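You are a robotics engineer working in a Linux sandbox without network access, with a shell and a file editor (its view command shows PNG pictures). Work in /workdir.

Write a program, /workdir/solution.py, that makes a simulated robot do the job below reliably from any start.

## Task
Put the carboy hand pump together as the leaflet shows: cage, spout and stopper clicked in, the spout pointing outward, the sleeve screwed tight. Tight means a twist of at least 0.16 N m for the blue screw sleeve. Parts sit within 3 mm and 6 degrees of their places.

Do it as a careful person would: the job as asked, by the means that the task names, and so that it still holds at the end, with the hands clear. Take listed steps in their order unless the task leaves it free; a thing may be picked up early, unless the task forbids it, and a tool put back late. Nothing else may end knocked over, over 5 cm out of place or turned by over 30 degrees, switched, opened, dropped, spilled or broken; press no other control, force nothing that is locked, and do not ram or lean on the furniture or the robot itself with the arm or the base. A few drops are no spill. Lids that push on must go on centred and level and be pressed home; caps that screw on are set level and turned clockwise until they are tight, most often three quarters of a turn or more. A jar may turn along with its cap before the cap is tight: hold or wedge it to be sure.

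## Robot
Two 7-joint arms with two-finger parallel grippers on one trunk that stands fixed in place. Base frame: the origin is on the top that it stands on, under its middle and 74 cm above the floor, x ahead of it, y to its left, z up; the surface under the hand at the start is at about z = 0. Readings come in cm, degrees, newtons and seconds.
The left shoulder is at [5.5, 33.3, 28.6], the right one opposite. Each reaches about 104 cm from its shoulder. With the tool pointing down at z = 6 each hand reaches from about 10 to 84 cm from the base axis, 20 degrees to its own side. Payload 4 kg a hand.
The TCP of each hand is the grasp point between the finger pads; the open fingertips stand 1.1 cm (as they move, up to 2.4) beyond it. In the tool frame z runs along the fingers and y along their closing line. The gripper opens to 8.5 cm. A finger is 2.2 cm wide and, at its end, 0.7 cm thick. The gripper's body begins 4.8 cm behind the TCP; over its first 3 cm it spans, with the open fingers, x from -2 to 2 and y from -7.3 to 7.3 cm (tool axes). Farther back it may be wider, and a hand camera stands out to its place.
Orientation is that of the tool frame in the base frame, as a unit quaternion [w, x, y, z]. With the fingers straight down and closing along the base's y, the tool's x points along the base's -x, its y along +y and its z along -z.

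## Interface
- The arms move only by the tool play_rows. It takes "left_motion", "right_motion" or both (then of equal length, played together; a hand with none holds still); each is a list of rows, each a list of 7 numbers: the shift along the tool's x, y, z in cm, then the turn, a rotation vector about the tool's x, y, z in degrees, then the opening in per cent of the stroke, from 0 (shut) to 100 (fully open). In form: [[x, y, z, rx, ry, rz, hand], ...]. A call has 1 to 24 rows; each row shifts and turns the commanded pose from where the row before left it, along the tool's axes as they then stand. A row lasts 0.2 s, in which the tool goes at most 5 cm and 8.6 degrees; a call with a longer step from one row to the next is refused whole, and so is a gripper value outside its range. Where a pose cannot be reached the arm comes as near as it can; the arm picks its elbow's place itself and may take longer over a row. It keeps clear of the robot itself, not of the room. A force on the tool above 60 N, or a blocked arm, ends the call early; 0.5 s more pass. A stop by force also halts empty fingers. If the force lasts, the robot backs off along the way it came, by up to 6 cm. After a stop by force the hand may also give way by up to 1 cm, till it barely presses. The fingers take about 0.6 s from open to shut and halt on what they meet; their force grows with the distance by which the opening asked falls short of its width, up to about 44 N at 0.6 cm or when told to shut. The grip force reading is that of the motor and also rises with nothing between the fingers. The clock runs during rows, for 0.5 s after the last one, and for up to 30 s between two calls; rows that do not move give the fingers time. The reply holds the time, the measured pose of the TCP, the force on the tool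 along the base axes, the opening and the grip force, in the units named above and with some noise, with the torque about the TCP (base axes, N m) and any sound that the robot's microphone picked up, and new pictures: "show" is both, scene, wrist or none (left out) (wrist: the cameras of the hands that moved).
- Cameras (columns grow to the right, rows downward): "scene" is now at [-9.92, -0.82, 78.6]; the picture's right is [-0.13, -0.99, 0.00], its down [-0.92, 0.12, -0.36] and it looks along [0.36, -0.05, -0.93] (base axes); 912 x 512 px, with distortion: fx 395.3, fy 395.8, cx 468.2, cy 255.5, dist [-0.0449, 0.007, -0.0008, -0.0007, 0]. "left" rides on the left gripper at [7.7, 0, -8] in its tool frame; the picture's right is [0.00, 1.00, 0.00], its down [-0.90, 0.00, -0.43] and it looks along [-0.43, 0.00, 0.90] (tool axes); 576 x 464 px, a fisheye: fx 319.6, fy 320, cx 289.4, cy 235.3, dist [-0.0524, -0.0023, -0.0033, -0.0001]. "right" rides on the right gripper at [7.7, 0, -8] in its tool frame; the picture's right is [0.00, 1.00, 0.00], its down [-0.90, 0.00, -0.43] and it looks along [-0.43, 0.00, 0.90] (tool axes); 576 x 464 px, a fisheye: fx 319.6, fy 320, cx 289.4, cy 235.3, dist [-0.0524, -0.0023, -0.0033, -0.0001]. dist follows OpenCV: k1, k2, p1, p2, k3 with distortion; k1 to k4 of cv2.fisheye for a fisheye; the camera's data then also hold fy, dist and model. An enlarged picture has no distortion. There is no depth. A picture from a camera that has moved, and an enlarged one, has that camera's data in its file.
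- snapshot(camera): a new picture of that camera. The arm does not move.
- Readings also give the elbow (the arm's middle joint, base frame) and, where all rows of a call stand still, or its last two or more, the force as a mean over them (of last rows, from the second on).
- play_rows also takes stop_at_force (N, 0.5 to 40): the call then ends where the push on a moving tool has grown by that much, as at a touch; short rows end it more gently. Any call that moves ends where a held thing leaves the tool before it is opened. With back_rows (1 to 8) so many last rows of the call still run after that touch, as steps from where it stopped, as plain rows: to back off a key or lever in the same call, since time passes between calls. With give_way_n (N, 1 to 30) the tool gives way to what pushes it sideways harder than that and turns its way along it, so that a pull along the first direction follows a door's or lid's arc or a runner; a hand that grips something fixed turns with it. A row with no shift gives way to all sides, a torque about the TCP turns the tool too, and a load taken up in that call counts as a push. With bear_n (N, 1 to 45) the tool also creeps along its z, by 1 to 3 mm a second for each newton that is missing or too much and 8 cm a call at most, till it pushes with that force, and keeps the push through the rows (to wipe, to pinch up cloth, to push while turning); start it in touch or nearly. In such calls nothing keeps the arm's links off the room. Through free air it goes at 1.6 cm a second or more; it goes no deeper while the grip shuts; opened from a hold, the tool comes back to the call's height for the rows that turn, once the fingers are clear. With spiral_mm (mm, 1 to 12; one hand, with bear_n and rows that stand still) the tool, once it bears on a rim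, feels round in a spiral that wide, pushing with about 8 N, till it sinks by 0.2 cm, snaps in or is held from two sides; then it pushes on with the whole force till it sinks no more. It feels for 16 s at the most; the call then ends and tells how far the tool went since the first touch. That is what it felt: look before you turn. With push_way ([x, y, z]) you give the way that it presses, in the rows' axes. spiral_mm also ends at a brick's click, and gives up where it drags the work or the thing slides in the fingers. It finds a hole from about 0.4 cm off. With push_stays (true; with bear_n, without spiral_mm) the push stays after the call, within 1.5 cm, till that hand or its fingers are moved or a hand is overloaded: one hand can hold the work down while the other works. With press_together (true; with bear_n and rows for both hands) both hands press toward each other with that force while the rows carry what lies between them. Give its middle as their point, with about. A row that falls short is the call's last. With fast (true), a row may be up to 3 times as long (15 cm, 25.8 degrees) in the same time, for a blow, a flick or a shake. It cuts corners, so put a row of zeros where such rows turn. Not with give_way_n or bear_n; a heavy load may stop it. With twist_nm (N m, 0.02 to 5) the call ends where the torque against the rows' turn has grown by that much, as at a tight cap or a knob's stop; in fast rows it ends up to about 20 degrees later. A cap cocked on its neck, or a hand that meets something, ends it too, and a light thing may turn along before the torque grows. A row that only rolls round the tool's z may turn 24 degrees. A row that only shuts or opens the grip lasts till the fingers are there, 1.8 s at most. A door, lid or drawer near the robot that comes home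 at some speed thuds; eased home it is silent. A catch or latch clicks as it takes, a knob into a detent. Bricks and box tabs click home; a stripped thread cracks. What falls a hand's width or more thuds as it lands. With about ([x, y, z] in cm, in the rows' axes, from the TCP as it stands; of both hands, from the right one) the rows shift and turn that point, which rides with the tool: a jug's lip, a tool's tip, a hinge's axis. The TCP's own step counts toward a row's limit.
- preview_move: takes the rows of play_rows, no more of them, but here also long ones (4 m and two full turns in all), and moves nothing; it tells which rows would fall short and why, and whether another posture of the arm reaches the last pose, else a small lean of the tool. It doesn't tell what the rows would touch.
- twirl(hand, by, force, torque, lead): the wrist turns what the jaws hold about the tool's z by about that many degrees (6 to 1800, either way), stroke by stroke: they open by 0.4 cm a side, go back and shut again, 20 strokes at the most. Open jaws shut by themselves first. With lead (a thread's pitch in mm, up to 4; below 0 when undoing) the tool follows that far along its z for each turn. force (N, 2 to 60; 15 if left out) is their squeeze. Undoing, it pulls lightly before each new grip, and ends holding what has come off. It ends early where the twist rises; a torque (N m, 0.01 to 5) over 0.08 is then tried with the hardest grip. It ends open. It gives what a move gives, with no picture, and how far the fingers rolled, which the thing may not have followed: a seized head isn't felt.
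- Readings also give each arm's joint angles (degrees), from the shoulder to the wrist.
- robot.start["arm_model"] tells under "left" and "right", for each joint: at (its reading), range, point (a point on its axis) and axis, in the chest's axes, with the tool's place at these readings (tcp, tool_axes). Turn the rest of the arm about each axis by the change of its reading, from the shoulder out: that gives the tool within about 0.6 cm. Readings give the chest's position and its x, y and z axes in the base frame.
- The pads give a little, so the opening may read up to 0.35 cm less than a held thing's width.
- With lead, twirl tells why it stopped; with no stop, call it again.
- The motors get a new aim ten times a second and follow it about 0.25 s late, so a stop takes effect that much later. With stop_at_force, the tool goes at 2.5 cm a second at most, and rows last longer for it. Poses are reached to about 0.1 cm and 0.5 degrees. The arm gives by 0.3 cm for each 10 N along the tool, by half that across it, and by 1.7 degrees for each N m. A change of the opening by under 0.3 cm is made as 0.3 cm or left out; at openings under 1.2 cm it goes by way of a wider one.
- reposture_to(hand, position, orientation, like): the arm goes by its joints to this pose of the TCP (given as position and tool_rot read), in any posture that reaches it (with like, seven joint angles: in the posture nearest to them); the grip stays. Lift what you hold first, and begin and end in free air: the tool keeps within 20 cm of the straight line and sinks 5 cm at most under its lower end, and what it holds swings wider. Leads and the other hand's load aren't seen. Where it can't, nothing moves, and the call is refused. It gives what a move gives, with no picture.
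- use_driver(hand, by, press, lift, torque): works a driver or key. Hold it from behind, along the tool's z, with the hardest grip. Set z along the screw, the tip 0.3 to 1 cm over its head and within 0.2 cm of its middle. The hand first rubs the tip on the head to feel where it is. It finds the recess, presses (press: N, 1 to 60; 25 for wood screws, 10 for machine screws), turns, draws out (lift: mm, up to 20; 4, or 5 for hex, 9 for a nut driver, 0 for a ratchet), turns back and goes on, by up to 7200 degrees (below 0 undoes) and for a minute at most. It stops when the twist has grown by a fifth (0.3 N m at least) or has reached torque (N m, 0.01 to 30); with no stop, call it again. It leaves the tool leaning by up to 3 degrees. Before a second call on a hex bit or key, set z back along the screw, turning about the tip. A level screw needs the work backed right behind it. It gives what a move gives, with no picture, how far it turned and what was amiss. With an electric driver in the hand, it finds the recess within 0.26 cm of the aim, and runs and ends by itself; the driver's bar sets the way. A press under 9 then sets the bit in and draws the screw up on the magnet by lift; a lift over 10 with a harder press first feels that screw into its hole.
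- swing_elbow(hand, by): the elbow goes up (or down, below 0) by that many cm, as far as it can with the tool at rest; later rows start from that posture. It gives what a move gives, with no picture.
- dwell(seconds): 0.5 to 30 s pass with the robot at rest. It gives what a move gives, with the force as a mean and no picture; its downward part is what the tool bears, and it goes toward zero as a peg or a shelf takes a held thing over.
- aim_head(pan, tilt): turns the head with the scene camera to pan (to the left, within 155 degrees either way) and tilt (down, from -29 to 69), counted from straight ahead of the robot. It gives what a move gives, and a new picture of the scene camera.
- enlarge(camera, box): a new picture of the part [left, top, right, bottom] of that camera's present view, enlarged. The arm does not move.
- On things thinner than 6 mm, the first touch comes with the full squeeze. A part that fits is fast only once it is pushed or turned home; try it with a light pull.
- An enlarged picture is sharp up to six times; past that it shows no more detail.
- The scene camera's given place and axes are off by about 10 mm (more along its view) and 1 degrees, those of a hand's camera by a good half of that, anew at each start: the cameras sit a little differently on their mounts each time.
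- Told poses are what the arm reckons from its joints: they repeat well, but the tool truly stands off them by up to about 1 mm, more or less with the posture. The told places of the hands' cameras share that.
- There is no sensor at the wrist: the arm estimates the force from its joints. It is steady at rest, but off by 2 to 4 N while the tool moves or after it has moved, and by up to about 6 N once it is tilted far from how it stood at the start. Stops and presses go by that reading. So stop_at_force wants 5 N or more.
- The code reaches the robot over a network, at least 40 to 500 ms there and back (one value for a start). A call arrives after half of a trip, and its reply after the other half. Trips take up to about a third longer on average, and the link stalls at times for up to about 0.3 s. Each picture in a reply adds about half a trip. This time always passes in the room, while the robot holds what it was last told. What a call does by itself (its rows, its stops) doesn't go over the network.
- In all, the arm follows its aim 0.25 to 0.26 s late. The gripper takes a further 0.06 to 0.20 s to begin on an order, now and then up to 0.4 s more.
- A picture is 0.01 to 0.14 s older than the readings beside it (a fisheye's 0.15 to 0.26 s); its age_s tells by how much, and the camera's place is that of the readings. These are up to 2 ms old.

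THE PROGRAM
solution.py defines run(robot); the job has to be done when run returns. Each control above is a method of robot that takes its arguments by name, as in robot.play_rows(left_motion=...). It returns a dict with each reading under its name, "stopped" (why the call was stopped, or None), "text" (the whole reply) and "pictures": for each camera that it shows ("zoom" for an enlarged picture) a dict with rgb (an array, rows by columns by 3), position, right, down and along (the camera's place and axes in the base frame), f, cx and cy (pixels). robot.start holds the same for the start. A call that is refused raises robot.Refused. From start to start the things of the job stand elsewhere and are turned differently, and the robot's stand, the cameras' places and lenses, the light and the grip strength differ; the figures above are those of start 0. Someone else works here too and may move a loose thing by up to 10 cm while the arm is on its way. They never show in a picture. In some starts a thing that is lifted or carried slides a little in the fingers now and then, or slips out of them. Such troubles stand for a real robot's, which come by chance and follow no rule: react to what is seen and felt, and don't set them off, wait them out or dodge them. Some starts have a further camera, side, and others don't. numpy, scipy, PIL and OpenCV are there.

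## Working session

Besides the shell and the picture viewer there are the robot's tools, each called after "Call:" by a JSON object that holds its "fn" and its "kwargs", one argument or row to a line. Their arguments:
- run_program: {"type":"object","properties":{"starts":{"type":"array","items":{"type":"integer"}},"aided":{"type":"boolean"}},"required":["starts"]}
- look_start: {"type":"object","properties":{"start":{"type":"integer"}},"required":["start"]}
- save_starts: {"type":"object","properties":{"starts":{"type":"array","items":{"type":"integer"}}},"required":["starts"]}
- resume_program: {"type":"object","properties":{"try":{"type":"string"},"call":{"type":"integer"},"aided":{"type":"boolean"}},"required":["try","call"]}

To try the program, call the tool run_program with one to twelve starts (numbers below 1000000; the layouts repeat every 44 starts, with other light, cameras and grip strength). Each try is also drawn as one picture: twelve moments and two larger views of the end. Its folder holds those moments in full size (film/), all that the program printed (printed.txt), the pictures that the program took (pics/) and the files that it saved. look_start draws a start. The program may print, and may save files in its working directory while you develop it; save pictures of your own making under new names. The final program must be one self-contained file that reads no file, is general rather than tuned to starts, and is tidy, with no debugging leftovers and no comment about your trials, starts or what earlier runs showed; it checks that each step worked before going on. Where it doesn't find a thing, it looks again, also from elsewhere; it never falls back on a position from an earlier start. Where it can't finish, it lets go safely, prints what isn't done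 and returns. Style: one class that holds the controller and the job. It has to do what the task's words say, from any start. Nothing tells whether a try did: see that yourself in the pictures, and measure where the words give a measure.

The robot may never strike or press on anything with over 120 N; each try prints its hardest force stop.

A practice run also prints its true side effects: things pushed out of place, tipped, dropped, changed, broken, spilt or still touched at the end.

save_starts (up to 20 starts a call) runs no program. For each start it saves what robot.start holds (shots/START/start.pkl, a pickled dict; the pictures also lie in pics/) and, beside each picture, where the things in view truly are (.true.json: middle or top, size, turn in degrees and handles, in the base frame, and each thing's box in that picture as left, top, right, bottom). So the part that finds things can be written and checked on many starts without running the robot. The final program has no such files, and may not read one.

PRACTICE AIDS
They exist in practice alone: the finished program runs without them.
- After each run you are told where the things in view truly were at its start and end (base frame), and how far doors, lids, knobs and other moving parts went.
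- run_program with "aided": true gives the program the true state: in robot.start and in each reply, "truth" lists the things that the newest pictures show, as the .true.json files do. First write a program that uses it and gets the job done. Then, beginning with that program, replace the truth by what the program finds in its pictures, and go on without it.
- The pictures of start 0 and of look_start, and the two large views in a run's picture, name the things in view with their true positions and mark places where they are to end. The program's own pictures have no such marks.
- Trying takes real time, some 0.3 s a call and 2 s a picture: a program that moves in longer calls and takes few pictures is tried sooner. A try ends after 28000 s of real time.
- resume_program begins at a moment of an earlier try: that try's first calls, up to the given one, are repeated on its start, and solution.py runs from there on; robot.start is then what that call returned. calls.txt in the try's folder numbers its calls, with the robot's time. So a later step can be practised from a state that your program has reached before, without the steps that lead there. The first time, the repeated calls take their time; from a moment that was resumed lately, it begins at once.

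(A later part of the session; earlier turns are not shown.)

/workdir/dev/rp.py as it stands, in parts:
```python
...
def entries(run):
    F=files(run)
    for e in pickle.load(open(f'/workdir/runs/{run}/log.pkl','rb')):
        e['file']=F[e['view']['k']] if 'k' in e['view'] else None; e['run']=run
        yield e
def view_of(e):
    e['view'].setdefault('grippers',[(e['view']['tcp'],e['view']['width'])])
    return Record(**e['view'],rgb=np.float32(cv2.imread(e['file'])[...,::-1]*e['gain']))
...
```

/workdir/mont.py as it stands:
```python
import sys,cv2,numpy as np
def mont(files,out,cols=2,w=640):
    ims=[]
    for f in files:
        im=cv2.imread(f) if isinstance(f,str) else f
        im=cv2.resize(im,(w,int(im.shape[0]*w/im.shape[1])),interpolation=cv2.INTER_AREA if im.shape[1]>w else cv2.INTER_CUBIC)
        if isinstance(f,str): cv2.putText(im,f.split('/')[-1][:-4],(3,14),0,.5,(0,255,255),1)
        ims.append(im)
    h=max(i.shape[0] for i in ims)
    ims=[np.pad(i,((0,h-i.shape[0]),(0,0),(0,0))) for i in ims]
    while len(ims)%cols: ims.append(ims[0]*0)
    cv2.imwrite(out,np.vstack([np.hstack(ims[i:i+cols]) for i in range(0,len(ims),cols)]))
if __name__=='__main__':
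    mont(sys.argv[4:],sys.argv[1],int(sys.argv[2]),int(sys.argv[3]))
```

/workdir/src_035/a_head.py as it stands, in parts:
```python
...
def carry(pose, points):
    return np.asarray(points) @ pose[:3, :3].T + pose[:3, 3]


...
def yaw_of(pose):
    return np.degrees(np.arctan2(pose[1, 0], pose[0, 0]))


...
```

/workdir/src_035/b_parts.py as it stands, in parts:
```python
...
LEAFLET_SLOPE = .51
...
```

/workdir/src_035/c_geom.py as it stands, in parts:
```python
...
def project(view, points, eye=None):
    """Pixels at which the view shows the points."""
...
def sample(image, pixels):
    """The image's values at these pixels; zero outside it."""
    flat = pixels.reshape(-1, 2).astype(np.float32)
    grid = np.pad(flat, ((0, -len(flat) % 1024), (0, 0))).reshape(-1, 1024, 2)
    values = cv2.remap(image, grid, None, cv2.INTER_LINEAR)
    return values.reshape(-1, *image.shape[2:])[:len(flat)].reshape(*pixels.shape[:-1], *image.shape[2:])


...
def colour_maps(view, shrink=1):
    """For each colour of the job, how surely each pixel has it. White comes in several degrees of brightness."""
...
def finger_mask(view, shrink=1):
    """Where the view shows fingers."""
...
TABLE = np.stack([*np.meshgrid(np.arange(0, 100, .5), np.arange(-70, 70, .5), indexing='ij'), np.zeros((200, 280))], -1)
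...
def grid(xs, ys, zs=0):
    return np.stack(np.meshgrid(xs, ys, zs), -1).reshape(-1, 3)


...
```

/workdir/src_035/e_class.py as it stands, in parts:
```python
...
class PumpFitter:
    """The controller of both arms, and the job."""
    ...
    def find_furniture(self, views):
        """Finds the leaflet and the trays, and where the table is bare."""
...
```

Call:
{"fn": "run_program", "kwargs": {
  "starts": [44,45,46,47,48,49,50,52,53,54,55,72],
  "aided": true
}}

```text
start 44: the program ran to its end; ended at 1411 s after 595 calls; force stops 0; side effects: none; picture: runs/035_start44/film.png
truly, at the start (base frame, cm): hand pump body middle [19.0, 7.8, 3.7], turned -25.0 degrees; red mushroom valve middle [29.6, 32.5, 1.4], turned -9.0 degrees; pale blue bellows middle [17.7, 27.6, 2.7], turned 82.0 degrees; white push top middle [16.1, -15.3, 2.3], turned 162.0 degrees; white valve cage middle [24.2, 21.7, 1.7], turned -35.0 degrees; blue screw sleeve middle [26.5, -15.3, 3.1], turned -169.0 degrees; white spout middle [25.4, -23.4, 4.6], turned -2.0 degrees; red vent stopper middle [31.9, -25.2, 1.2], turned 130.0 degrees; hand pump leaflet middle [49.1, 3.1, 13.3], turned -89.0 degrees; spout parts tray middle [24.3, -18.5, 2.5], turned -92.0 degrees; valve parts tray middle [25.2, 28.2, 0.7], turned -89.0 degrees
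truly, at the end (base frame, cm): hand pump body middle [20.2, 8.6, 3.7], turned -11.0 degrees; red mushroom valve middle [19.8, 8.7, 7.1], turned -66.0 degrees; pale blue bellows middle [19.8, 8.7, 8.3], turned 85.0 degrees; white push top middle [19.8, 8.7, 11.7], turned 46.0 degrees; white valve cage middle [19.8, 8.7, 7.3], turned -31.0 degrees; blue screw sleeve middle [19.8, 8.7, 8.7], turned 16.0 degrees; white spout middle [28.2, 7.1, 8.5], turned -11.0 degrees; red vent stopper middle [15.0, 9.6, 5.8], turned 175.0 degrees; valve parts tray middle [25.2, 28.2, 0.7], turned -89.0 degrees; spout parts tray middle [24.3, -18.5, 2.5], turned -92.0 degrees
truly, parts that move: carboy pump slides from 0 (shut) to 30 (open) mm: -0 at the start, -0 to -0 on the way, -0 at the end
[473] stopper: the stopper cannot be brought to its seat
[595] The pump is put together.

start 45: the program ran to its end; ended at 1070 s after 514 calls; force stops 0; side effects: none; picture: runs/035_start45/film.png
truly, at the start (base frame, cm): hand pump body middle [29.2, -6.9, 3.7], turned -37.0 degrees; red mushroom valve middle [27.8, 19.8, 1.4], turned 105.0 degrees; pale blue bellows middle [21.3, 10.9, 2.7], turned 36.0 degrees; white push top middle [22.2, -26.6, 2.3], turned 89.0 degrees; white valve cage middle [30.4, 10.0, 1.7], turned 71.0 degrees; blue screw sleeve middle [38.0, -25.4, 3.1], turned 179.0 degrees; white spout middle [31.0, -35.7, 4.6], turned -2.0 degrees; red vent stopper middle [30.2, -25.5, 1.2], turned -106.0 degrees; hand pump leaflet middle [54.5, -7.7, 13.3], turned -92.0 degrees; spout parts tray middle [29.9, -30.9, 2.5], turned -92.0 degrees; valve parts tray middle [22.6, 13.7, 0.7], turned -84.0 degrees
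truly, at the end (base frame, cm): hand pump body middle [28.7, -6.3, 3.7], turned 77.0 degrees; red mushroom valve middle [28.6, -6.7, 7.1], turned -69.0 degrees; pale blue bellows middle [28.6, -6.7, 8.3], turned -172.0 degrees; white push top middle [28.6, -6.7, 11.7], turned 178.0 degrees; white valve cage middle [28.6, -6.7, 7.3], turned -167.0 degrees; blue screw sleeve middle [28.6, -6.7, 8.7], turned 16.0 degrees; white spout middle [30.5, 1.7, 8.5], turned 76.0 degrees; red vent stopper middle [27.5, -11.5, 5.8], turned -41.0 degrees; spout parts tray middle [29.9, -30.9, 2.5], turned -92.0 degrees; valve parts tray middle [22.6, 13.7, 0.7], turned -84.0 degrees
[514] The pump is put together.

start 46: the program ran to its end; ended at 1136 s after 607 calls; force stops 0; side effects: none; picture: runs/035_start46/film.png
truly, at the start (base frame, cm): hand pump body middle [29.5, -3.5, 3.7], turned 151.0 degrees; red mushroom valve middle [31.3, 14.3, 1.4], turned -67.0 degrees; pale blue bellows middle [31.6, 22.6, 2.7], turned 124.0 degrees; white push top middle [21.9, -26.0, 2.3], turned -78.0 degrees; white valve cage middle [21.6, 18.8, 1.7], turned -68.0 degrees; blue screw sleeve middle [32.9, -26.5, 3.1], turned -74.0 degrees; white spout middle [31.2, -33.1, 4.6], turned 12.0 degrees; red vent stopper middle [22.1, -34.9, 1.6], turned -78.0 degrees; hand pump leaflet middle [54.3, -8.1, 13.3], turned -88.0 degrees; spout parts tray middle [29.0, -28.6, 2.5], turned -78.0 degrees; valve parts tray middle [27.8, 17.7, 0.7], turned -88.0 degrees
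truly, at the end (base frame, cm): hand pump body middle [30.1, -3.9, 3.7], turned -87.0 degrees; red mushroom valve middle [30.0, -3.6, 7.1], turned -6.0 degrees; pale blue bellows middle [30.0, -3.6, 8.3], turned 84.0 degrees; white push top middle [30.1, -3.5, 11.7], turned 17.0 degrees; white valve cage middle [30.1, -3.6, 7.3], turned 102.0 degrees; blue screw sleeve middle [30.1, -3.6, 8.7], turned -84.0 degrees; white spout middle [30.6, -12.1, 8.5], turned -86.0 degrees; red vent stopper middle [29.8, 1.3, 5.8], turned -71.0 degrees; spout parts tray middle [29.0, -28.6, 2.5], turned -78.0 degrees; valve parts tray middle [27.8, 17.7, 0.7], turned -88.0 degrees
[88] valve: the valve has moved
[607] The pump is put together.

start 47: the program ran to its end; ended at 784 s after 270 calls; force stops 0; side effects: none; picture: runs/035_start47/film.png
truly, at the start (base frame, cm): hand pump body middle [28.1, -8.0, 3.7], turned 171.0 degrees; red mushroom valve middle [27.0, 13.9, 1.4], turned 164.0 degrees; pale blue bellows middle [35.5, 20.6, 2.7], turned -123.0 degrees; white push top middle [25.5, -26.2, 2.3], turned -109.0 degrees; white valve cage middle [21.2, 9.7, 1.7], turned -149.0 degrees; blue screw sleeve middle [35.3, -24.4, 3.1], turned -82.0 degrees; white spout middle [31.2, -33.6, 4.6], turned 8.0 degrees; red vent stopper middle [23.6, -31.8, 1.2], turned 76.0 degrees; hand pump leaflet middle [54.7, -8.5, 13.3], turned -93.0 degrees; valve parts tray middle [30.0, 16.0, 0.7], turned -90.0 degrees; spout parts tray middle [29.3, -29.0, 2.5], turned -82.0 degrees
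truly, at the end (base frame, cm): hand pump body middle [28.1, -8.0, 3.7], turned 171.0 degrees; red mushroom valve middle [27.0, 13.9, 1.4], turned 164.0 degrees; pale blue bellows middle [35.5, 20.6, 2.7], turned -123.0 degrees; white push top middle [25.5, -26.2, 2.3], turned -109.0 degrees; white valve cage middle [21.2, 9.7, 1.7], turned -149.0 degrees; blue screw sleeve middle [35.3, -24.4, 3.1], turned -82.0 degrees; white spout middle [31.2, -33.6, 4.6], turned 8.0 degrees; red vent stopper middle [23.6, -31.8, 1.2], turned 76.0 degrees; spout parts tray middle [29.3, -29.0, 2.5], turned -82.0 degrees; valve parts tray middle [30.0, 16.0, 0.7], turned -90.0 degrees
truly, parts that move: carboy pump slides from 0 (shut) to 30 (open) mm: -0 at the start, -0 to -0 on the way, -0 at the end
[65] looking round: the body or the leaflet is not to be seen
[131] looking round: the body or the leaflet is not to be seen
[197] looking round: the body or the leaflet is not to be seen
[263] looking round: the body or the leaflet is not to be seen
[270] Not done: valve, cage, bellows, top, sleeve, spout, stopper.

start 48: the program ran to its end; ended at 1159 s after 537 calls; force stops 0; side effects: none; picture: runs/035_start48/film.png
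truly, at the start (base frame, cm): hand pump body middle [24.5, -6.9, 3.7], turned -159.0 degrees; red mushroom valve middle [30.0, 20.3, 1.4], turned 172.0 degrees; pale blue bellows middle [30.2, 9.2, 2.7], turned -91.0 degrees; white push top middle [28.2, -25.5, 2.3], turned 159.0 degrees; white valve cage middle [23.0, 12.1, 1.7], turned 19.0 degrees; blue screw sleeve middle [36.5, -26.6, 3.1], turned -90.0 degrees; white spout middle [31.2, -35.2, 4.6], turned 0.0 degrees; red vent stopper middle [24.3, -33.9, 1.2], turned 57.0 degrees; hand pump leaflet middle [54.8, -6.2, 13.3], turned -94.0 degrees; valve parts tray middle [28.2, 14.8, 0.7], turned -78.0 degrees; spout parts tray middle [30.0, -30.4, 2.5], turned -90.0 degrees
truly, at the end (base frame, cm): hand pump body middle [25.2, -6.2, 3.7], turned 79.0 degrees; red mushroom valve middle [25.2, -6.5, 7.1], turned -139.0 degrees; pale blue bellows middle [25.1, -6.5, 8.3], turned -146.0 degrees; white push top middle [25.1, -6.5, 11.7], turned 29.0 degrees; white valve cage middle [25.2, -6.5, 7.3], turned -155.0 degrees; blue screw sleeve middle [25.2, -6.5, 8.7], turned -11.0 degrees; white spout middle [26.9, 1.9, 8.5], turned 78.0 degrees; red vent stopper middle [24.2, -11.3, 5.8], turned -28.0 degrees; spout parts tray middle [30.0, -30.4, 2.5], turned -90.0 degrees; valve parts tray middle [28.2, 14.8, 0.7], turned -78.0 degrees
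[537] The pump is put together.

start 49: the program ran to its end; ended at 1315 s after 641 calls; force stops 0; side effects: none; picture: runs/035_start49/film.png
truly, at the start (base frame, cm): hand pump body middle [24.0, -16.7, 3.7], turned 13.0 degrees; red mushroom valve middle [23.4, 11.9, 1.4], turned 20.0 degrees; pale blue bellows middle [29.0, 5.9, 2.7], turned -13.0 degrees; white push top middle [22.2, -33.5, 2.3], turned -84.0 degrees; white valve cage middle [24.5, 17.6, 1.7], turned -161.0 degrees; blue screw sleeve middle [35.2, -32.3, 3.1], turned -84.0 degrees; white spout middle [30.9, -41.4, 4.6], turned 6.0 degrees; red vent stopper middle [28.1, -35.1, 1.2], turned -25.0 degrees; hand pump leaflet middle [54.5, -2.4, 13.3], turned -92.0 degrees; spout parts tray middle [29.1, -36.7, 2.5], turned -84.0 degrees; valve parts tray middle [22.9, 11.3, 0.7], turned -83.0 degrees; carboy pump middle [93.0, 21.0, 26.7], slid to -0.0 (shut 0.0, open 3.0)
truly, at the end (base frame, cm): hand pump body middle [24.1, -20.4, 3.7], turned -22.0 degrees; pale blue bellows middle [23.8, -20.3, 8.3], turned -49.0 degrees; white push top middle [23.8, -20.3, 11.7], turned -119.0 degrees; white valve cage middle [23.7, -20.3, 7.3], turned -78.0 degrees; blue screw sleeve middle [23.8, -20.3, 8.7], turned -91.0 degrees; white spout middle [31.7, -23.4, 8.5], turned -22.0 degrees; red vent stopper middle [19.2, -18.5, 5.8], turned -169.0 degrees; spout parts tray middle [29.1, -36.7, 2.5], turned -84.0 degrees; valve parts tray middle [22.9, 11.3, 0.7], turned -83.0 degrees
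truly, parts that move: carboy pump slides from 0 (shut) to 30 (open) mm: -0 at the start, -0 to -0 on the way, -0 at the end; brown mailer left front ear turns from 90 (shut) to 0 (open) degrees: -0 at the start, -0 to -0 on the way, -0 at the end; brown mailer left outer wall turns from 90 (shut) to 0 (open) degrees: 0 at the start, 0 to 0 on the way, 0 at the end; brown mailer left back ear turns from 90 (shut) to 0 (open) degrees: 0 at the start, 0 to 0 on the way, 0 at the end
[516] stopper: no hand can turn the sleeve
[535] stopper: no hand can turn the sleeve
[558] stopper: no hand can turn the sleeve
[641] The pump is put together.

start 50: the program ran to its end; ended at 1255 s after 556 calls; force stops 0; side effects: none; picture: runs/035_start50/film.png
truly, at the start (base frame, cm): hand pump body middle [30.2, 1.5, 3.7], turned 115.0 degrees; red mushroom valve middle [26.1, 26.2, 1.4], turned 109.0 degrees; pale blue bellows middle [34.9, 30.5, 2.7], turned -173.0 degrees; white push top middle [22.2, -14.7, 2.3], turned -32.0 degrees; white valve cage middle [21.8, 27.0, 1.7], turned 80.0 degrees; blue screw sleeve middle [34.6, -17.3, 3.1], turned -12.0 degrees; white spout middle [30.7, -24.1, 4.6], turned 2.0 degrees; red vent stopper middle [23.2, -23.4, 1.2], turned 23.0 degrees; hand pump leaflet middle [53.7, 5.2, 13.3], turned -87.0 degrees; spout parts tray middle [29.2, -19.4, 2.5], turned -88.0 degrees; valve parts tray middle [28.7, 28.2, 0.7], turned -91.0 degrees
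truly, at the end (base frame, cm): hand pump body middle [31.9, 0.7, 3.7], turned 94.0 degrees; red mushroom valve middle [31.8, 0.3, 7.1], turned 83.0 degrees; pale blue bellows middle [31.8, 0.3, 8.3], turned 178.0 degrees; white push top middle [31.8, 0.3, 11.7], turned 170.0 degrees; white valve cage middle [31.9, 0.3, 7.3], turned 54.0 degrees; blue screw sleeve middle [31.9, 0.3, 8.7], turned 144.0 degrees; white spout middle [31.3, 8.8, 8.5], turned 95.0 degrees; red vent stopper middle [32.2, -4.6, 5.8], turned -69.0 degrees; valve parts tray middle [28.7, 28.2, 0.7], turned -91.0 degrees; spout parts tray middle [29.2, -19.4, 2.5], turned -88.0 degrees
[556] The pump is put together.

start 52: the program ran to its end; ended at 1117 s after 485 calls; force stops 0; side effects: none; picture: runs/035_start52/film.png
truly, at the start (base frame, cm): hand pump body middle [27.3, -10.3, 3.7], turned -79.0 degrees; red mushroom valve middle [35.5, 14.0, 1.4], turned 32.0 degrees; pale blue bellows middle [29.9, 8.2, 2.7], turned -43.0 degrees; white push top middle [21.8, -30.8, 2.3], turned 38.0 degrees; white valve cage middle [21.7, 17.0, 1.7], turned 176.0 degrees; blue screw sleeve middle [35.1, -34.4, 3.1], turned 92.0 degrees; white spout middle [31.3, -41.7, 4.6], turned -3.0 degrees; red vent stopper middle [29.0, -36.9, 1.2], turned 108.0 degrees; hand pump leaflet middle [54.8, -10.8, 13.3], turned -92.0 degrees; spout parts tray middle [30.4, -36.9, 2.5], turned -93.0 degrees; valve parts tray middle [30.3, 10.5, 0.7], turned -90.0 degrees
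truly, at the end (base frame, cm): hand pump body middle [25.9, -9.0, 3.7], turned 79.0 degrees; red mushroom valve middle [25.8, -9.4, 7.1], turned 82.0 degrees; pale blue bellows middle [25.8, -9.3, 8.3], turned -149.0 degrees; white push top middle [25.9, -9.4, 11.7], turned 171.0 degrees; white valve cage middle [25.8, -9.4, 7.3], turned 136.0 degrees; blue screw sleeve middle [25.8, -9.4, 8.7], turned 173.0 degrees; white spout middle [27.3, -1.0, 8.5], turned 80.0 degrees; red vent stopper middle [24.9, -14.2, 5.8], turned -84.0 degrees; spout parts tray middle [30.4, -36.9, 2.5], turned -93.0 degrees; valve parts tray middle [30.3, 10.5, 0.7], turned -90.0 degrees; hand pump leaflet middle [54.8, -10.8, 13.3], turned -92.0 degrees
[485] The pump is put together.

start 53: the program ran to its end; ended at 1101 s after 510 calls; force stops 0; side effects: none; picture: runs/035_start53/film.png
truly, at the start (base frame, cm): hand pump body middle [19.7, 2.5, 3.7], turned -25.0 degrees; red mushroom valve middle [16.5, 27.7, 1.4], turned 65.0 degrees; pale blue bellows middle [31.9, 17.1, 2.7], turned -53.0 degrees; white push top middle [18.1, -22.9, 2.3], turned -85.0 degrees; white valve cage middle [21.2, 24.8, 1.7], turned 157.0 degrees; blue screw sleeve middle [29.5, -22.4, 3.1], turned 86.0 degrees; white spout middle [26.6, -30.9, 4.6], turned 5.0 degrees; red vent stopper middle [17.4, -31.8, 1.6], turned -85.0 degrees; hand pump leaflet middle [50.0, 5.8, 13.3], turned -92.0 degrees; valve parts tray middle [24.5, 22.7, 0.7], turned -91.0 degrees; spout parts tray middle [24.9, -26.3, 2.5], turned -85.0 degrees
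truly, at the end (base frame, cm): hand pump body middle [19.1, 2.6, 3.7], turned -122.0 degrees; red mushroom valve middle [19.3, 2.9, 7.1], turned -18.0 degrees; pale blue bellows middle [19.3, 2.8, 8.3], turned -11.0 degrees; white push top middle [19.4, 2.8, 11.7], turned 124.0 degrees; white valve cage middle [19.3, 2.9, 7.3], turned 124.0 degrees; blue screw sleeve middle [19.3, 2.9, 8.7], turned -13.0 degrees; white spout middle [14.8, -4.4, 8.5], turned -122.0 degrees; red vent stopper middle [21.9, 7.0, 5.8], turned -102.0 degrees; spout parts tray middle [25.0, -26.3, 2.5], turned -85.0 degrees; valve parts tray middle [24.5, 22.7, 0.7], turned -91.0 degrees; hand pump leaflet middle [50.0, 5.8, 13.3], turned -92.0 degrees
[510] The pump is put together.

start 54: the program ran to its end; ended at 1122 s after 524 calls; force stops 0; side effects: none; picture: runs/035_start54/film.png
truly, at the start (base frame, cm): hand pump body middle [28.3, -8.2, 3.7], turned 143.0 degrees; red mushroom valve middle [27.5, 22.0, 1.4], turned -28.0 degrees; pale blue bellows middle [26.9, 13.0, 2.7], turned 21.0 degrees; white push top middle [23.1, -31.0, 2.3], turned -87.0 degrees; white valve cage middle [34.7, 18.0, 1.7], turned -111.0 degrees; blue screw sleeve middle [32.9, -26.9, 3.1], turned -73.0 degrees; white spout middle [30.4, -36.7, 4.6], turned 17.0 degrees; red vent stopper middle [28.4, -29.7, 1.2], turned -144.0 degrees; hand pump leaflet middle [54.9, -3.5, 13.3], turned -93.0 degrees; valve parts tray middle [27.3, 15.8, 0.7], turned -94.0 degrees; spout parts tray middle [27.8, -32.4, 2.5], turned -73.0 degrees
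truly, at the end (base frame, cm): hand pump body middle [28.8, -7.9, 3.7], turned 74.0 degrees; red mushroom valve middle [28.8, -8.2, 7.1], turned 18.0 degrees; pale blue bellows middle [28.8, -8.2, 8.3], turned -44.0 degrees; white push top middle [28.7, -8.2, 11.7], turned 164.0 degrees; white valve cage middle [28.7, -8.2, 7.3], turned 70.0 degrees; blue screw sleeve middle [28.7, -8.2, 8.7], turned -88.0 degrees; white spout middle [31.1, 0.0, 8.5], turned 73.0 degrees; red vent stopper middle [27.4, -13.0, 5.8], turned -67.0 degrees; spout parts tray middle [27.8, -32.4, 2.5], turned -73.0 degrees; valve parts tray middle [27.3, 15.8, 0.7], turned -94.0 degrees
[524] The pump is put together.

start 55: the program ran to its end; ended at 1128 s after 558 calls; force stops 0; side effects: none; picture: runs/035_start55/film.png
truly, at the start (base frame, cm): hand pump body middle [29.8, 2.2, 3.7], turned 148.0 degrees; red mushroom valve middle [28.9, 31.0, 1.4], turned 156.0 degrees; pale blue bellows middle [29.3, 25.4, 2.7], turned 27.0 degrees; white push top middle [21.9, -15.1, 2.3], turned 165.0 degrees; white valve cage middle [21.8, 32.9, 1.7], turned 1.0 degrees; blue screw sleeve middle [34.6, -20.0, 3.1], turned -170.0 degrees; white spout middle [31.6, -26.3, 4.6], turned 2.0 degrees; red vent stopper middle [21.8, -23.9, 1.2], turned -79.0 degrees; hand pump leaflet middle [54.2, -0.4, 13.3], turned -90.0 degrees; spout parts tray middle [30.2, -21.6, 2.5], turned -88.0 degrees; valve parts tray middle [28.4, 28.1, 0.7], turned -84.0 degrees
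truly, at the end (base frame, cm): hand pump body middle [30.9, 1.5, 3.7], turned -88.0 degrees; red mushroom valve middle [30.8, 2.0, 7.1], turned -167.0 degrees; pale blue bellows middle [30.9, 1.9, 8.3], turned 145.0 degrees; white push top middle [30.8, 2.0, 11.7], turned 131.0 degrees; white valve cage middle [30.9, 1.9, 7.3], turned 124.0 degrees; blue screw sleeve middle [30.9, 1.9, 8.7], turned -108.0 degrees; white spout middle [31.2, -6.6, 8.5], turned -88.0 degrees; red vent stopper middle [30.7, 6.8, 5.8], turned 72.0 degrees; valve parts tray middle [28.4, 28.1, 0.7], turned -84.0 degrees; spout parts tray middle [30.2, -21.6, 2.5], turned -88.0 degrees
[558] The pump is put together.

start 72: the program ran to its end; ended at 1204 s after 567 calls; force stops 0; side effects: none; picture: runs/035_start72/film.png
truly, at the start (base frame, cm): hand pump body middle [51.2, -4.5, 3.7], turned -175.0 degrees; red mushroom valve middle [28.5, -5.7, 1.4], turned 76.0 degrees; pale blue bellows middle [20.9, -2.8, 2.7], turned -105.0 degrees; white push top middle [70.2, -8.8, 2.3], turned 134.0 degrees; white valve cage middle [22.7, 5.1, 1.7], turned 47.0 degrees; blue screw sleeve middle [66.3, 4.8, 3.1], turned 64.0 degrees; white spout middle [76.5, 0.1, 4.6], turned 89.0 degrees; red vent stopper middle [72.0, -2.4, 1.2], turned -158.0 degrees; hand pump leaflet middle [44.0, 24.8, 13.3], turned -2.0 degrees; valve parts tray middle [25.8, -3.8, 0.7], turned -10.0 degrees; spout parts tray middle [71.7, -1.0, 2.5], turned -1.0 degrees
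truly, at the end (base frame, cm): hand pump body middle [52.3, -5.8, 3.7], turned -51.0 degrees; red mushroom valve middle [52.1, -5.5, 7.1], turned -154.0 degrees; pale blue bellows middle [52.1, -5.5, 8.3], turned -126.0 degrees; white push top middle [52.0, -5.5, 11.7], turned -81.0 degrees; white valve cage middle [52.0, -5.5, 7.3], turned 27.0 degrees; blue screw sleeve middle [52.0, -5.5, 8.7], turned 58.0 degrees; white spout middle [57.4, -12.2, 8.5], turned -52.0 degrees; red vent stopper middle [49.0, -1.7, 5.8], turned 161.0 degrees; hand pump leaflet middle [44.0, 24.8, 13.3], turned -2.0 degrees
truly, parts that move: carboy pump slides from 0 (shut) to 30 (open) mm: -0 at the start, -0 to -0 on the way, -0 at the end
[567] The pump is put together.
```

```bash
cd /workdir; W=200 ./lg 035_start47 0 66 | head -30; ls runs/035_start47/pics | head -20; python3 mont.py /tmp/m.png 3 576 $(ls runs/035_start47/pics/*.png | sort -t/ -k4 -n | head -9)
```

```text
[9] leaflet None trays [(([30. , 16.5]), 0), (([29., -30.]), 8)] [([54.7, -8.5], -93.0), ([30.0, 16.0], -90.0), ([29.3, -29.0], -82.0)]
[10] see#2 r body 24 [28.15 -8.77 0.07] yaw 170 lean 0 q 0.80 share 0.55 sc 65.7 err [-0.36 -0.7 0.07 -0.64]
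[17] leaflet None trays [(([30. , 16.5]), 0), (([29., -30.]), 8)] [([54.7, -8.5], -93.0), ([30.0, 16.0], -90.0), ([29.3, -29.0], -82.0)]
[24] leaflet None trays [(([30.5, 16.5]), 0), (([29., -30.]), 8)] [([54.7, -8.5], -93.0), ([30.0, 16.0], -90.0), ([29.3, -29.0], -82.0)]
[31] leaflet None trays [(([30.5, 16.5]), 0), (([29., -30.]), 8)] [([54.7, -8.5], -93.0), ([30.0, 16.0], -90.0), ([29.3, -29.0], -82.0)]
[38] leaflet None trays [(([30.5, 16.5]), 0), (([29., -30.]), 8)] [([54.7, -8.5], -93.0), ([30.0, 16.0], -90.0), ([29.3, -29.0], -82.0)]
[45] leaflet None trays [(([29., -30.]), 8), (([30.5, 16.5]), 0)] [([54.7, -8.5], -93.0), ([30.0, 16.0], -90.0), ([29.3, -29.0], -82.0)]
[52] leaflet None trays [(([30.5, 16.5]), 0), (([29., -30.]), 8)] [([54.7, -8.5], -93.0), ([30.0, 16.0], -90.0), ([29.3, -29.0], -82.0)]
[58] leaflet None trays [(([30.5, 16.5]), 0), (([29., -30.]), 8)] [([54.7, -8.5], -93.0), ([30.0, 16.0], -90.0), ([29.3, -29.0], -82.0)]
[65] leaflet None trays [(([30.5, 16.5]), 0), (([29., -30.]), 8)] [([54.7, -8.5], -93.0), ([30.0, 16.0], -90.0), ([29.3, -29.0], -82.0)]
[65] PRINT looking round: the body or the leaflet is not to be seen
[65] SETBACK
000_left.json
000_left.png
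000_right.json
000_right.png
000_scene.json
000_scene.png
006_left.json
006_left.png
011_right.json
011_right.png
012_zoom.json
012_zoom.png
013_zoom.json
013_zoom.png
014_zoom.json
014_zoom.png
021_right.json
021_right.png
030_left.json
030_left.png
```

View /tmp/m.png

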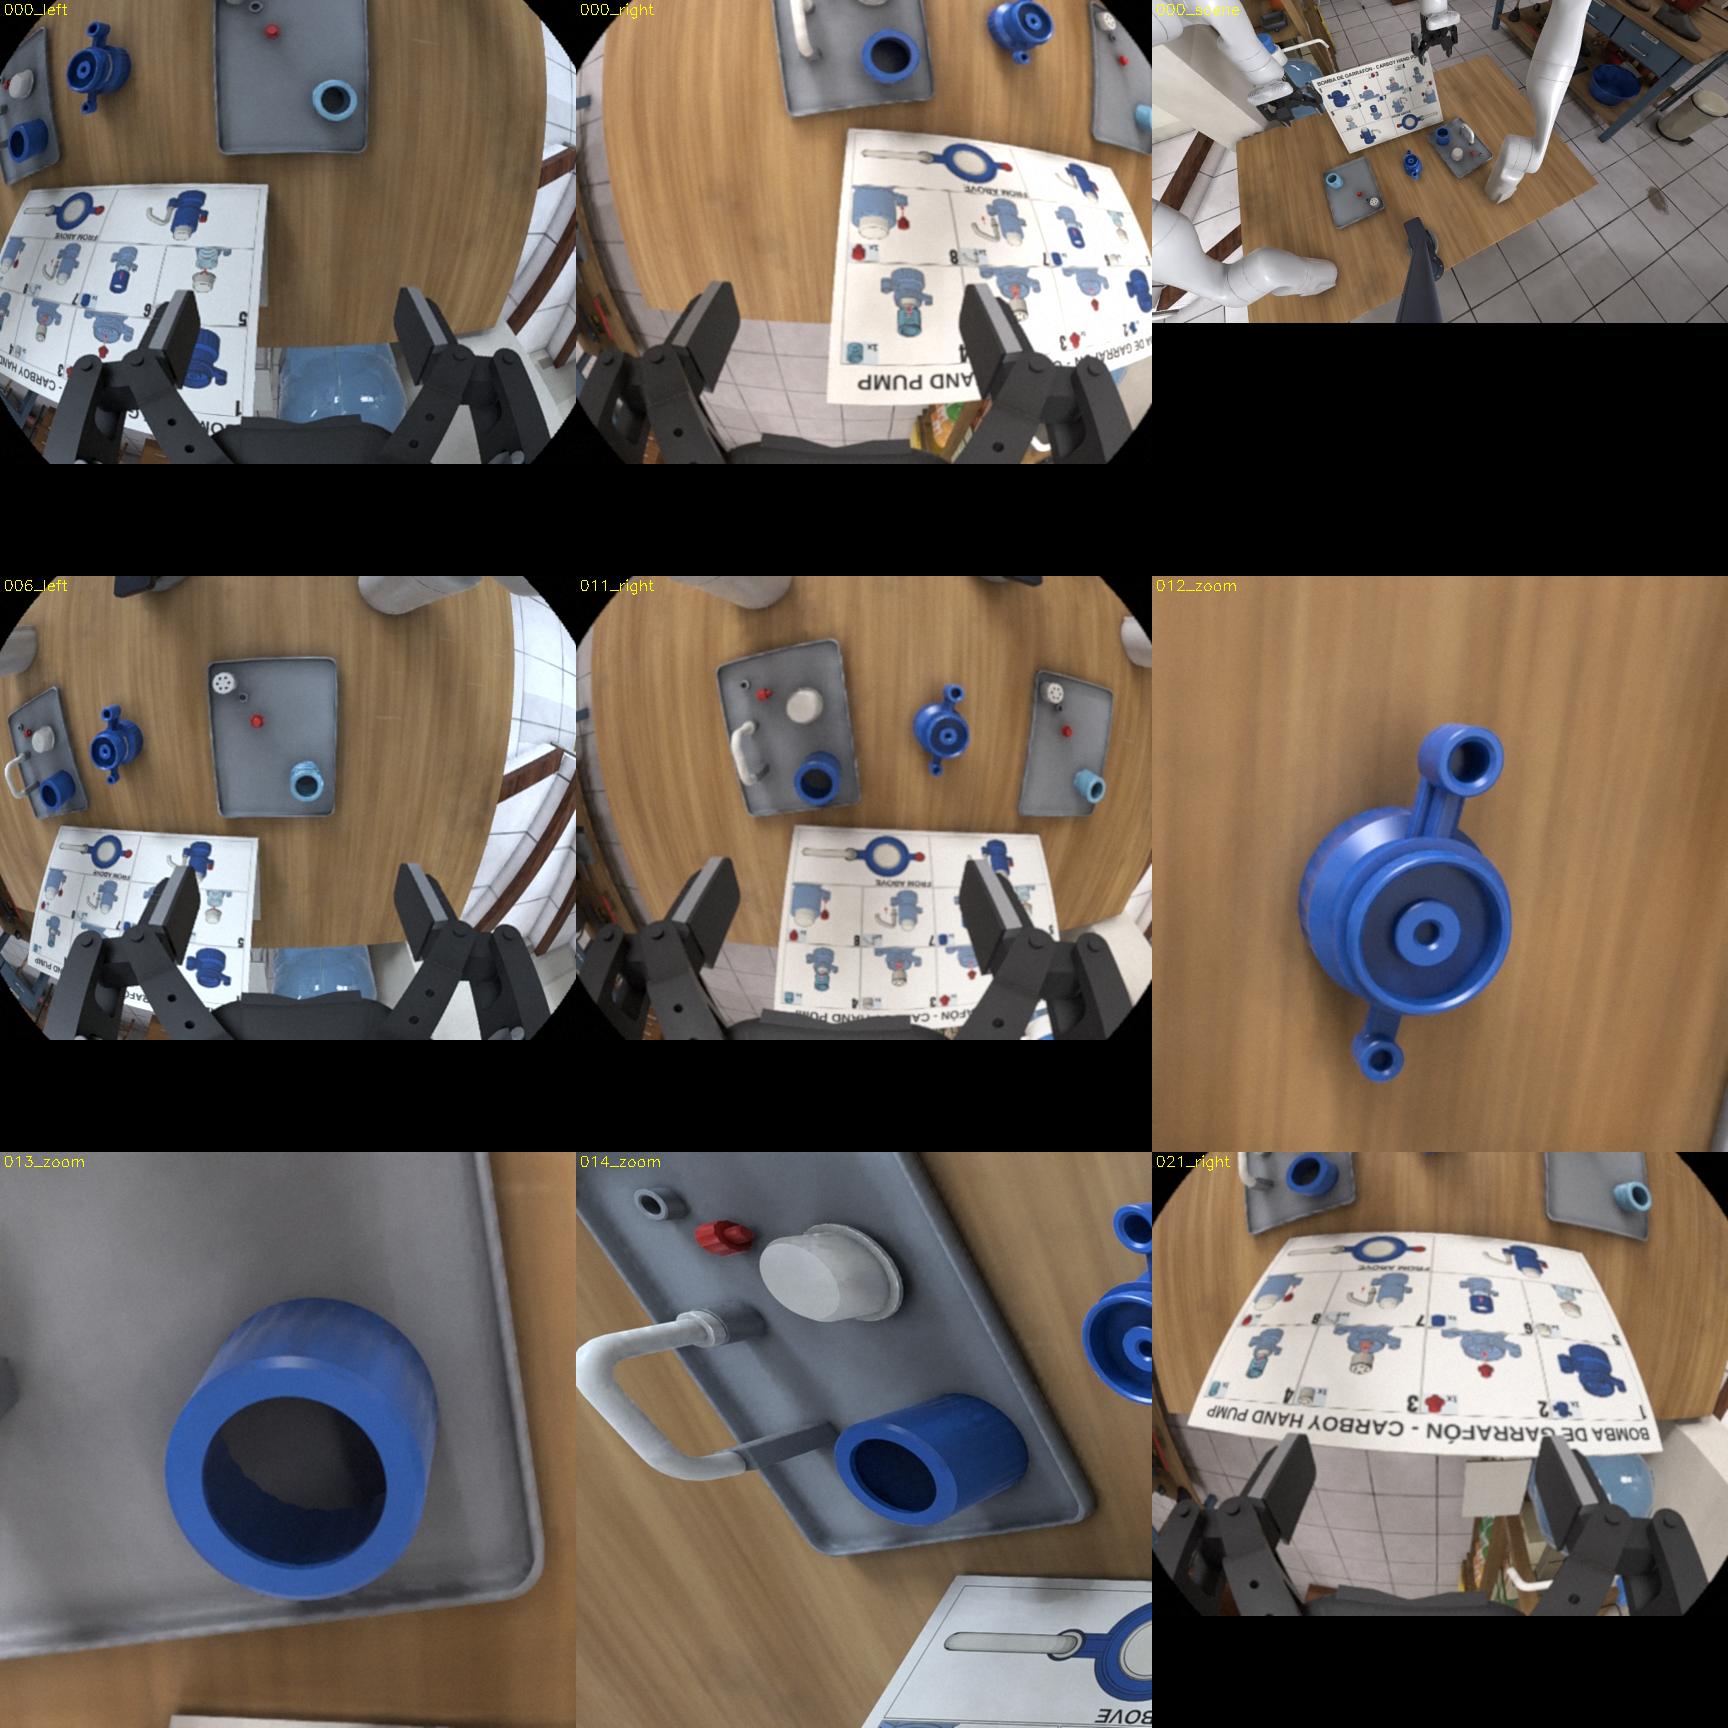

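```bash
cd /workdir/dev; cat > t36.py <<'EOF'
from rp import *
import rp
def snaps(run,n=2):
    out=[]
    for e in entries(run):
        if e['kind']=='snap':
            v=view_of(e); lit = cv2.erode(np.uint8(cv2.blur(v.rgb.max(2), (5, 5)) > 14), np.ones((7, 7), np.uint8))
            v.valid=np.float32(lit*~finger_mask(v)); v.maps=colour_maps(v); v.e=e; out.append(v)
            if len(out)==n: break
    return out
if __name__=='__main__':
  for run in sorted(os.path.basename(d) for p in sys.argv[1:] for d in glob.glob(f'/workdir/runs/{p}*')):
    try: V=snaps(run)
    except Exception as x: continue
    if len(V)<2: continue
    s=PumpFitter.__new__(PumpFitter); s.leaflet=None
    rec=[]; real=rp.match_outline
    def spy(layers,yaws):
        p,sc=real(layers,yaws)
        rec.append((p,sc,[round(float(np.mean(ev[tuple(np.clip(np.int32(np.round(2*(carry(p,pts)[:,:2]-TABLE[0,0,:2]))),0,[199,279]).T)])),2) for ev,pts in layers])); return p,sc
    rp.match_outline=spy; s.find_furniture(V); rp.match_outline=real
    L=rec[0][0]; tints=[]
    for v in V:
        for pts in (carry(L,grid(LEAFLET_SLOPE*1.5,np.arange(-20,20.),1.5)),carry(L,grid(-1.5,np.arange(-20,20.),0))):
            c=np.median(np.log(sample(v.rgb,project(v,pts))+8),0); tints.append(np.r_[c[0]-c[1],c[2]-c[1]])
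    print(run,L[:2,3],round(yaw_of(L)),f'{rec[0][1]:.2f}',rec[0][2],'trays',[round(float(r[1]),2) for r in rec[1:]],'paper/wood',*tints,'gain',*[np.log(v.e['gain'])[[0,2]] for v in V])
EOF
python3 t36.py 035 032 031 030
```

```text
030_start0 [40.5  3. ] 0 0.85 [0.93, 1.0, 0.86, 0.82, 0.83] trays [0.7, 0.68] paper/wood [-0.06 -0.02] [ 0.24 -0.37] [ 0.   -0.02] [ 0.23 -0.35] gain [-0.06 -0.02] [-0.05 -0.  ]
030_start1 [45. -8.] -3 0.91 [0.89, 1.0, 0.94, 0.9, 0.94] trays [0.92, 0.76] paper/wood [ 0.01 -0.02] [ 0.26 -0.39] [-0.   -0.02] [ 0.24 -0.36] gain [-0.16  0.12] [-0.04  0.02]
030_start10 [45.  -2.5] -3 0.95 [1.0, 1.0, 1.0, 0.95, 0.92] trays [0.97, 0.97] paper/wood [ 0.01 -0.02] [ 0.25 -0.38] [-0.04 -0.01] [ 0.25 -0.37] gain [-0.01  0.04] [-0.07  0.05]
030_start11 [44.5 -0.5] 0 0.93 [0.9, 1.0, 1.0, 0.9, 0.97] trays [0.97, 0.61] paper/wood [-0.01 -0.03] [ 0.23 -0.38] [ 0.01 -0.02] [ 0.23 -0.35] gain [-0.07  0.05] [-0.02  0.04]
030_start14 [44.  -4.5] 0 0.94 [0.9, 1.0, 1.0, 0.96, 1.0] trays [0.98, 0.91] paper/wood [ 0.01 -0.03] [ 0.19 -0.35] [-0.02  0.01] [ 0.24 -0.38] gain [-0.02  0.03] [-0.03  0.04]
030_start18 [45.5  0. ] 3 0.91 [0.96, 1.0, 0.9, 0.9, 0.89] trays [0.9, 0.9] paper/wood [-0.01 -0.01] [ 0.25 -0.4 ] [-0.01 -0.02] [ 0.25 -0.37] gain [-0.07  0.08] [-0.05  0.07]
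030_start2 [44. -8.] 0 0.85 [0.99, 1.0, 0.77, 0.95, 0.98] trays [0.93, 0.91] paper/wood [ 0.   -0.02] [ 0.25 -0.39] [-0.04  0.01] [ 0.25 -0.37] gain [0.   0.05] [-0.09  0.08]
030_start27 [43.5  4.5] 3 0.87 [0.94, 1.0, 0.83, 0.89, 0.96] trays [0.92, 0.8] paper/wood [-0.01 -0.03] [ 0.24 -0.39] [ 0.   -0.03] [ 0.22 -0.33] gain [-0.07  0.05] [-0.07  0.02]
030_start3 [44.5 -8. ] -3 0.96 [0.99, 1.0, 0.94, 1.0, 0.95] trays [0.9, 0.88] paper/wood [-0.06  0.  ] [ 0.23 -0.36] [-0.05 -0.02] [ 0.25 -0.38] gain [-0.08  0.04] [-0.08  0.02]
030_start4 [44.5 -6.5] -3 0.86 [0.99, 1.0, 0.8, 0.95, 0.88] trays [0.94, 0.86] paper/wood [-0.01 -0.02] [ 0.24 -0.37] [-0.02  0.02] [ 0.25 -0.38] gain [-0.03  0.04] [-0.09  0.05]
030_start5 [44.5 -1.5] -3 0.94 [1.0, 1.0, 0.91, 0.96, 0.94] trays [0.89, 0.85] paper/wood [-0.05  0.05] [ 0.21 -0.37] [-0.06  0.03] [ 0.21 -0.38] gain [-0.06  0.06] [-0.07  0.03]
030_start7 [43.5 14.5] 81 0.61 [0.46, 0.89, 0.52, 1.0, 1.0] trays [0.77, 0.71] paper/wood [-0.09  0.01] [0.19 0.1 ] [-0.07  0.02] [ 0.2  -0.34] gain [-0.09  0.07] [-0.1   0.08]
031_start0 [40.5  3. ] 0 0.85 [0.92, 1.0, 0.85, 0.82, 0.83] trays [0.7, 0.68] paper/wood [-0.06 -0.02] [ 0.24 -0.37] [ 0.   -0.02] [ 0.22 -0.35] gain [-0.06 -0.02] [-0.05 -0.  ]
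031_start13 [45.  -8.5] 0 0.89 [0.95, 1.0, 0.83, 1.0, 0.9] trays [0.91, 0.91] paper/wood [-0.01 -0.01] [ 0.25 -0.37] [-0.01 -0.02] [ 0.22 -0.38] gain [-0.09  0.08] [-0.1   0.07]
031_start15 [ 46.  -10.5] 3 0.92 [0.99, 1.0, 0.89, 0.94, 0.97] trays [0.92, 0.84] paper/wood [-0.   -0.03] [ 0.24 -0.36] [-0.   -0.03] [ 0.24 -0.36] gain [-0.09  0.06] [0.   0.02]
031_start16 [44.5  5. ] 3 0.91 [0.93, 1.0, 1.0, 0.87, 1.0] trays [0.9, 0.89] paper/wood [-0.01 -0.03] [ 0.24 -0.36] [ 0.   -0.03] [ 0.27 -0.36] gain [-0.03 -0.02] [ 0.01 -0.04]
031_start21 [ 44.5 -10.5] 0 0.67 [0.91, 1.0, 0.81, 0.53, 0.75] trays [0.84, 0.65] paper/wood [ 0.01 -0.01] [ 0.26 -0.39] [-0.02 -0.02] [ 0.24 -0.38] gain [-0.05  0.05] [-0.04  0.04]
031_start22 [45.5  0.5] 3 0.91 [1.0, 1.0, 0.86, 0.97, 0.92] trays [0.95, 0.87] paper/wood [-0.01 -0.02] [ 0.24 -0.38] [ 0.01 -0.02] [ 0.24 -0.36] gain [-0.04  0.  ] [0.01 0.  ]
031_start23 [44.5 -6.5] 3 0.87 [0.86, 1.0, 0.85, 0.9, 0.84] trays [0.82, 0.65] paper/wood [ 0.   -0.02] [ 0.18 -0.3 ] [-0.   -0.02] [ 0.18 -0.38] gain [-0.1   0.05] [-0.11  0.03]
031_start24 [45.   9.5] 0 0.93 [1.0, 1.0, 0.97, 0.93, 0.9] trays [0.87, 0.65] paper/wood [-0.07  0.02] [ 0.22 -0.39] [ 0.   -0.01] [ 0.24 -0.37] gain [-0.08  0.05] [-0.01  0.01]
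031_start25 [45. -7.] 6 0.88 [0.97, 1.0, 0.86, 0.86, 0.88] trays [0.91, 0.8] paper/wood [ 0.01 -0.04] [ 0.26 -0.38] [-0.   -0.02] [ 0.25 -0.38] gain [-0.05  0.08] [-0.08  0.1 ]
031_start6 [44.5  4.5] 3 0.81 [0.97, 1.0, 0.74, 0.86, 0.83] trays [0.94, 0.7] paper/wood [-0.   -0.03] [ 0.24 -0.4 ] [ 0.01 -0.01] [ 0.24 -0.36] gain [-0.06  0.05] [-0.02  0.04]
031_start7 [43.5 14.5] 81 0.61 [0.46, 0.89, 0.51, 1.0, 1.0] trays [0.78, 0.72] paper/wood [-0.09  0.01] [0.19 0.1 ] [-0.06  0.02] [ 0.2  -0.34] gain [-0.09  0.07] [-0.1   0.08]
031_start8 [ 44.5 -10.5] -3 0.89 [0.95, 1.0, 0.85, 0.87, 1.0] trays [0.94, 0.69] paper/wood [0.01 0.  ] [ 0.23 -0.39] [-0.   -0.03] [ 0.25 -0.37] gain [-0.04  0.05] [-0.06  0.07]
032_start28 [42.5 15.5] 84 0.59 [0.67, 1.0, 0.45, 1.0, 0.49] trays [0.85, 0.56] paper/wood [-0.09  0.1 ] [ 0.23 -0.35] [-0.08  0.05] [ 0.01 -0.03] gain [-0.09  0.11] [-0.12  0.14]
032_start29 [44.5  3.5] -3 0.93 [0.99, 1.0, 1.0, 0.92, 0.89] trays [0.92, 0.91] paper/wood [-0.03 -0.  ] [ 0.23 -0.4 ] [ 0.01 -0.01] [ 0.25 -0.39] gain [-0.06  0.06] [-0.04  0.05]
032_start30 [40.  -2.5] 3 0.93 [0.94, 1.0, 0.9, 0.99, 0.97] trays [0.97, 0.97] paper/wood [-0.   -0.02] [ 0.22 -0.36] [ 0.   -0.02] [ 0.23 -0.36] gain [-0.01 -0.01] [-0.05  0.01]
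032_start31 [44.5  3.5] 6 0.94 [0.96, 1.0, 0.91, 1.0, 0.95] trays [0.95, 0.92] paper/wood [-0.   -0.04] [ 0.22 -0.37] [-0.   -0.02] [ 0.24 -0.37] gain [-0.04 -0.02] [-0.07  0.01]
032_start32 [49.5 16.5] -27 0.55 [0.39, 0.8, 0.45, 0.92, 1.0] trays [0.87, 0.87] paper/wood [-0.03 -0.  ] [0.06 0.01] [-0.01 -0.02] [ 0.21 -0.02] gain [-0.02  0.04] [-0.05  0.05]
032_start33 [46.  3.] -3 0.89 [0.92, 1.0, 0.85, 0.91, 0.96] trays [0.96, 0.57] paper/wood [ 0.01 -0.02] [ 0.23 -0.34] [ 0.01 -0.02] [ 0.24 -0.36] gain [-0.06  0.02] [-0.05  0.02]
032_start34 [ 46. -15.] 3 0.77 [0.92, 1.0, 0.68, 0.76, 0.98] trays [0.93, 0.93] paper/wood [ 0.   -0.03] [ 0.24 -0.36] [-0.   -0.03] [ 0.25 -0.39] gain [-0.1   0.08] [-0.03  0.04]
032_start35 [45.  0.] 3 0.94 [0.98, 1.0, 1.0, 0.96, 0.91] trays [0.93, 0.7] paper/wood [-0.01 -0.01] [ 0.23 -0.35] [ 0.   -0.02] [ 0.24 -0.36] gain [0.   0.02] [0.   0.04]
032_start36 [43.5 -4.5] 0 0.97 [1.0, 1.0, 0.96, 0.96, 0.96] trays [0.98, 0.87] paper/wood [ 0.   -0.03] [ 0.23 -0.39] [ 0.   -0.02] [ 0.23 -0.36] gain [-0.1   0.06] [-0.08  0.07]
032_start37 [44.5  1.5] 0 0.95 [1.0, 1.0, 0.94, 0.94, 0.93] trays [0.87, 0.85] paper/wood [-0.02 -0.02] [ 0.24 -0.36] [ 0.   -0.02] [ 0.22 -0.36] gain [-0.01 -0.03] [-0.03 -0.02]
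032_start38 [ 44.5 -13. ] 3 0.83 [0.9, 1.0, 0.85, 0.86, 0.78] trays [0.92, 0.78] paper/wood [ 0.01 -0.03] [ 0.21 -0.35] [ 0.   -0.01] [ 0.23 -0.35] gain [-0.03 -0.01] [-0.03  0.01]
032_start39 [ 53.  -11.5] -78 0.62 [0.61, 0.91, 0.49, 0.74, 1.0] trays [0.76, 0.64] paper/wood [0.01 0.01] [ 0.16 -0.24] [0.2  0.23] [ 0.22 -0.31] gain [-0.09  0.07] [-0.05  0.03]
035_start44 [40.   2.5] 3 0.90 [0.92, 0.96, 0.9, 0.89, 0.89] trays [0.89, 0.88] paper/wood [-0.   -0.02] [ 0.24 -0.37] [-0. -0.] [ 0.23 -0.35] gain [-0.06  0.05] [-0.06  0.04]
035_start45 [45.  -6.5] 0 0.87 [0.94, 1.0, 0.81, 1.0, 0.89] trays [0.92, 0.91] paper/wood [-0.   -0.02] [ 0.25 -0.39] [-0.03 -0.01] [ 0.24 -0.35] gain [-0.08  0.1 ] [-0.12  0.12]
035_start46 [45.  -8.5] 0 0.75 [1.0, 1.0, 0.95, 0.93, 0.6] trays [0.89, 0.73] paper/wood [ 0.01 -0.02] [ 0.24 -0.35] [ 0.   -0.01] [ 0.24 -0.36] gain [-0.04  0.07] [-0.07  0.09]
035_start47 [ 48.  -14.5] 18 0.51 [0.4, 0.86, 0.42, 0.57, 0.81] trays [0.87, 0.82] paper/wood [ 0.02 -0.04] [ 0.07 -0.04] [ 0.01 -0.02] [0.15 0.03] gain [ 0.06 -0.07] [-0.03  0.  ]
035_start48 [44.5 -6. ] -6 0.62 [0.92, 1.0, 0.53, 0.56, 0.53] trays [0.8, 0.7] paper/wood [ 0.01 -0.03] [ 0.26 -0.34] [-0.01 -0.02] [ 0.24 -0.36] gain [-0.04  0.02] [-0.06  0.04]
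035_start49 [45.  -2.5] -3 0.95 [1.0, 1.0, 1.0, 0.93, 0.92] trays [0.8, 0.78] paper/wood [ 0.01 -0.02] [ 0.25 -0.37] [-0.01 -0.01] [ 0.24 -0.36] gain [-0.07  0.04] [-0.06  0.02]
035_start50 [44.5  4.5] 0 0.92 [0.99, 1.0, 0.88, 0.96, 0.94] trays [0.96, 0.77] paper/wood [-0.02  0.01] [ 0.22 -0.38] [ 0.01 -0.03] [ 0.26 -0.39] gain [-0.04  0.05] [-0.07  0.08]
035_start52 [ 45.5 -10.5] 0 0.89 [0.97, 1.0, 0.97, 0.83, 0.9] trays [0.87, 0.66] paper/wood [-0.   -0.01] [ 0.26 -0.4 ] [ 0.01 -0.01] [ 0.26 -0.39] gain [-0.07  0.08] [-0.05  0.09]
035_start53 [40.5  6.5] -3 0.89 [0.93, 1.0, 0.87, 0.86, 0.95] trays [0.87, 0.86] paper/wood [-0.01 -0.01] [ 0.25 -0.37] [ 0.   -0.02] [ 0.24 -0.36] gain [-0.05  0.03] [-0.01  0.03]
035_start54 [45.  -2.5] -3 0.98 [1.0, 1.0, 1.0, 1.0, 0.96] trays [0.94, 0.93] paper/wood [ 0.01 -0.02] [ 0.24 -0.37] [-0.   -0.01] [ 0.25 -0.38] gain [-0.06  0.06] [-0.05  0.06]
035_start55 [45.   0.5] 0 0.90 [0.99, 1.0, 0.88, 0.9, 0.88] trays [0.96, 0.84] paper/wood [-0.03 -0.02] [ 0.25 -0.36] [ 0.01 -0.04] [ 0.24 -0.38] gain [-0.02 -0.  ] [-0.02 -0.01]
035_start72 [41. 17.] 75 0.59 [0.46, 0.73, 0.49, 1.0, 0.99] trays [0.77, 0.64] paper/wood [-0.09  0.04] [0.16 0.03] [-0.06  0.03] [0.11 0.03] gain [-0.1   0.07] [-0.08  0.07]
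```

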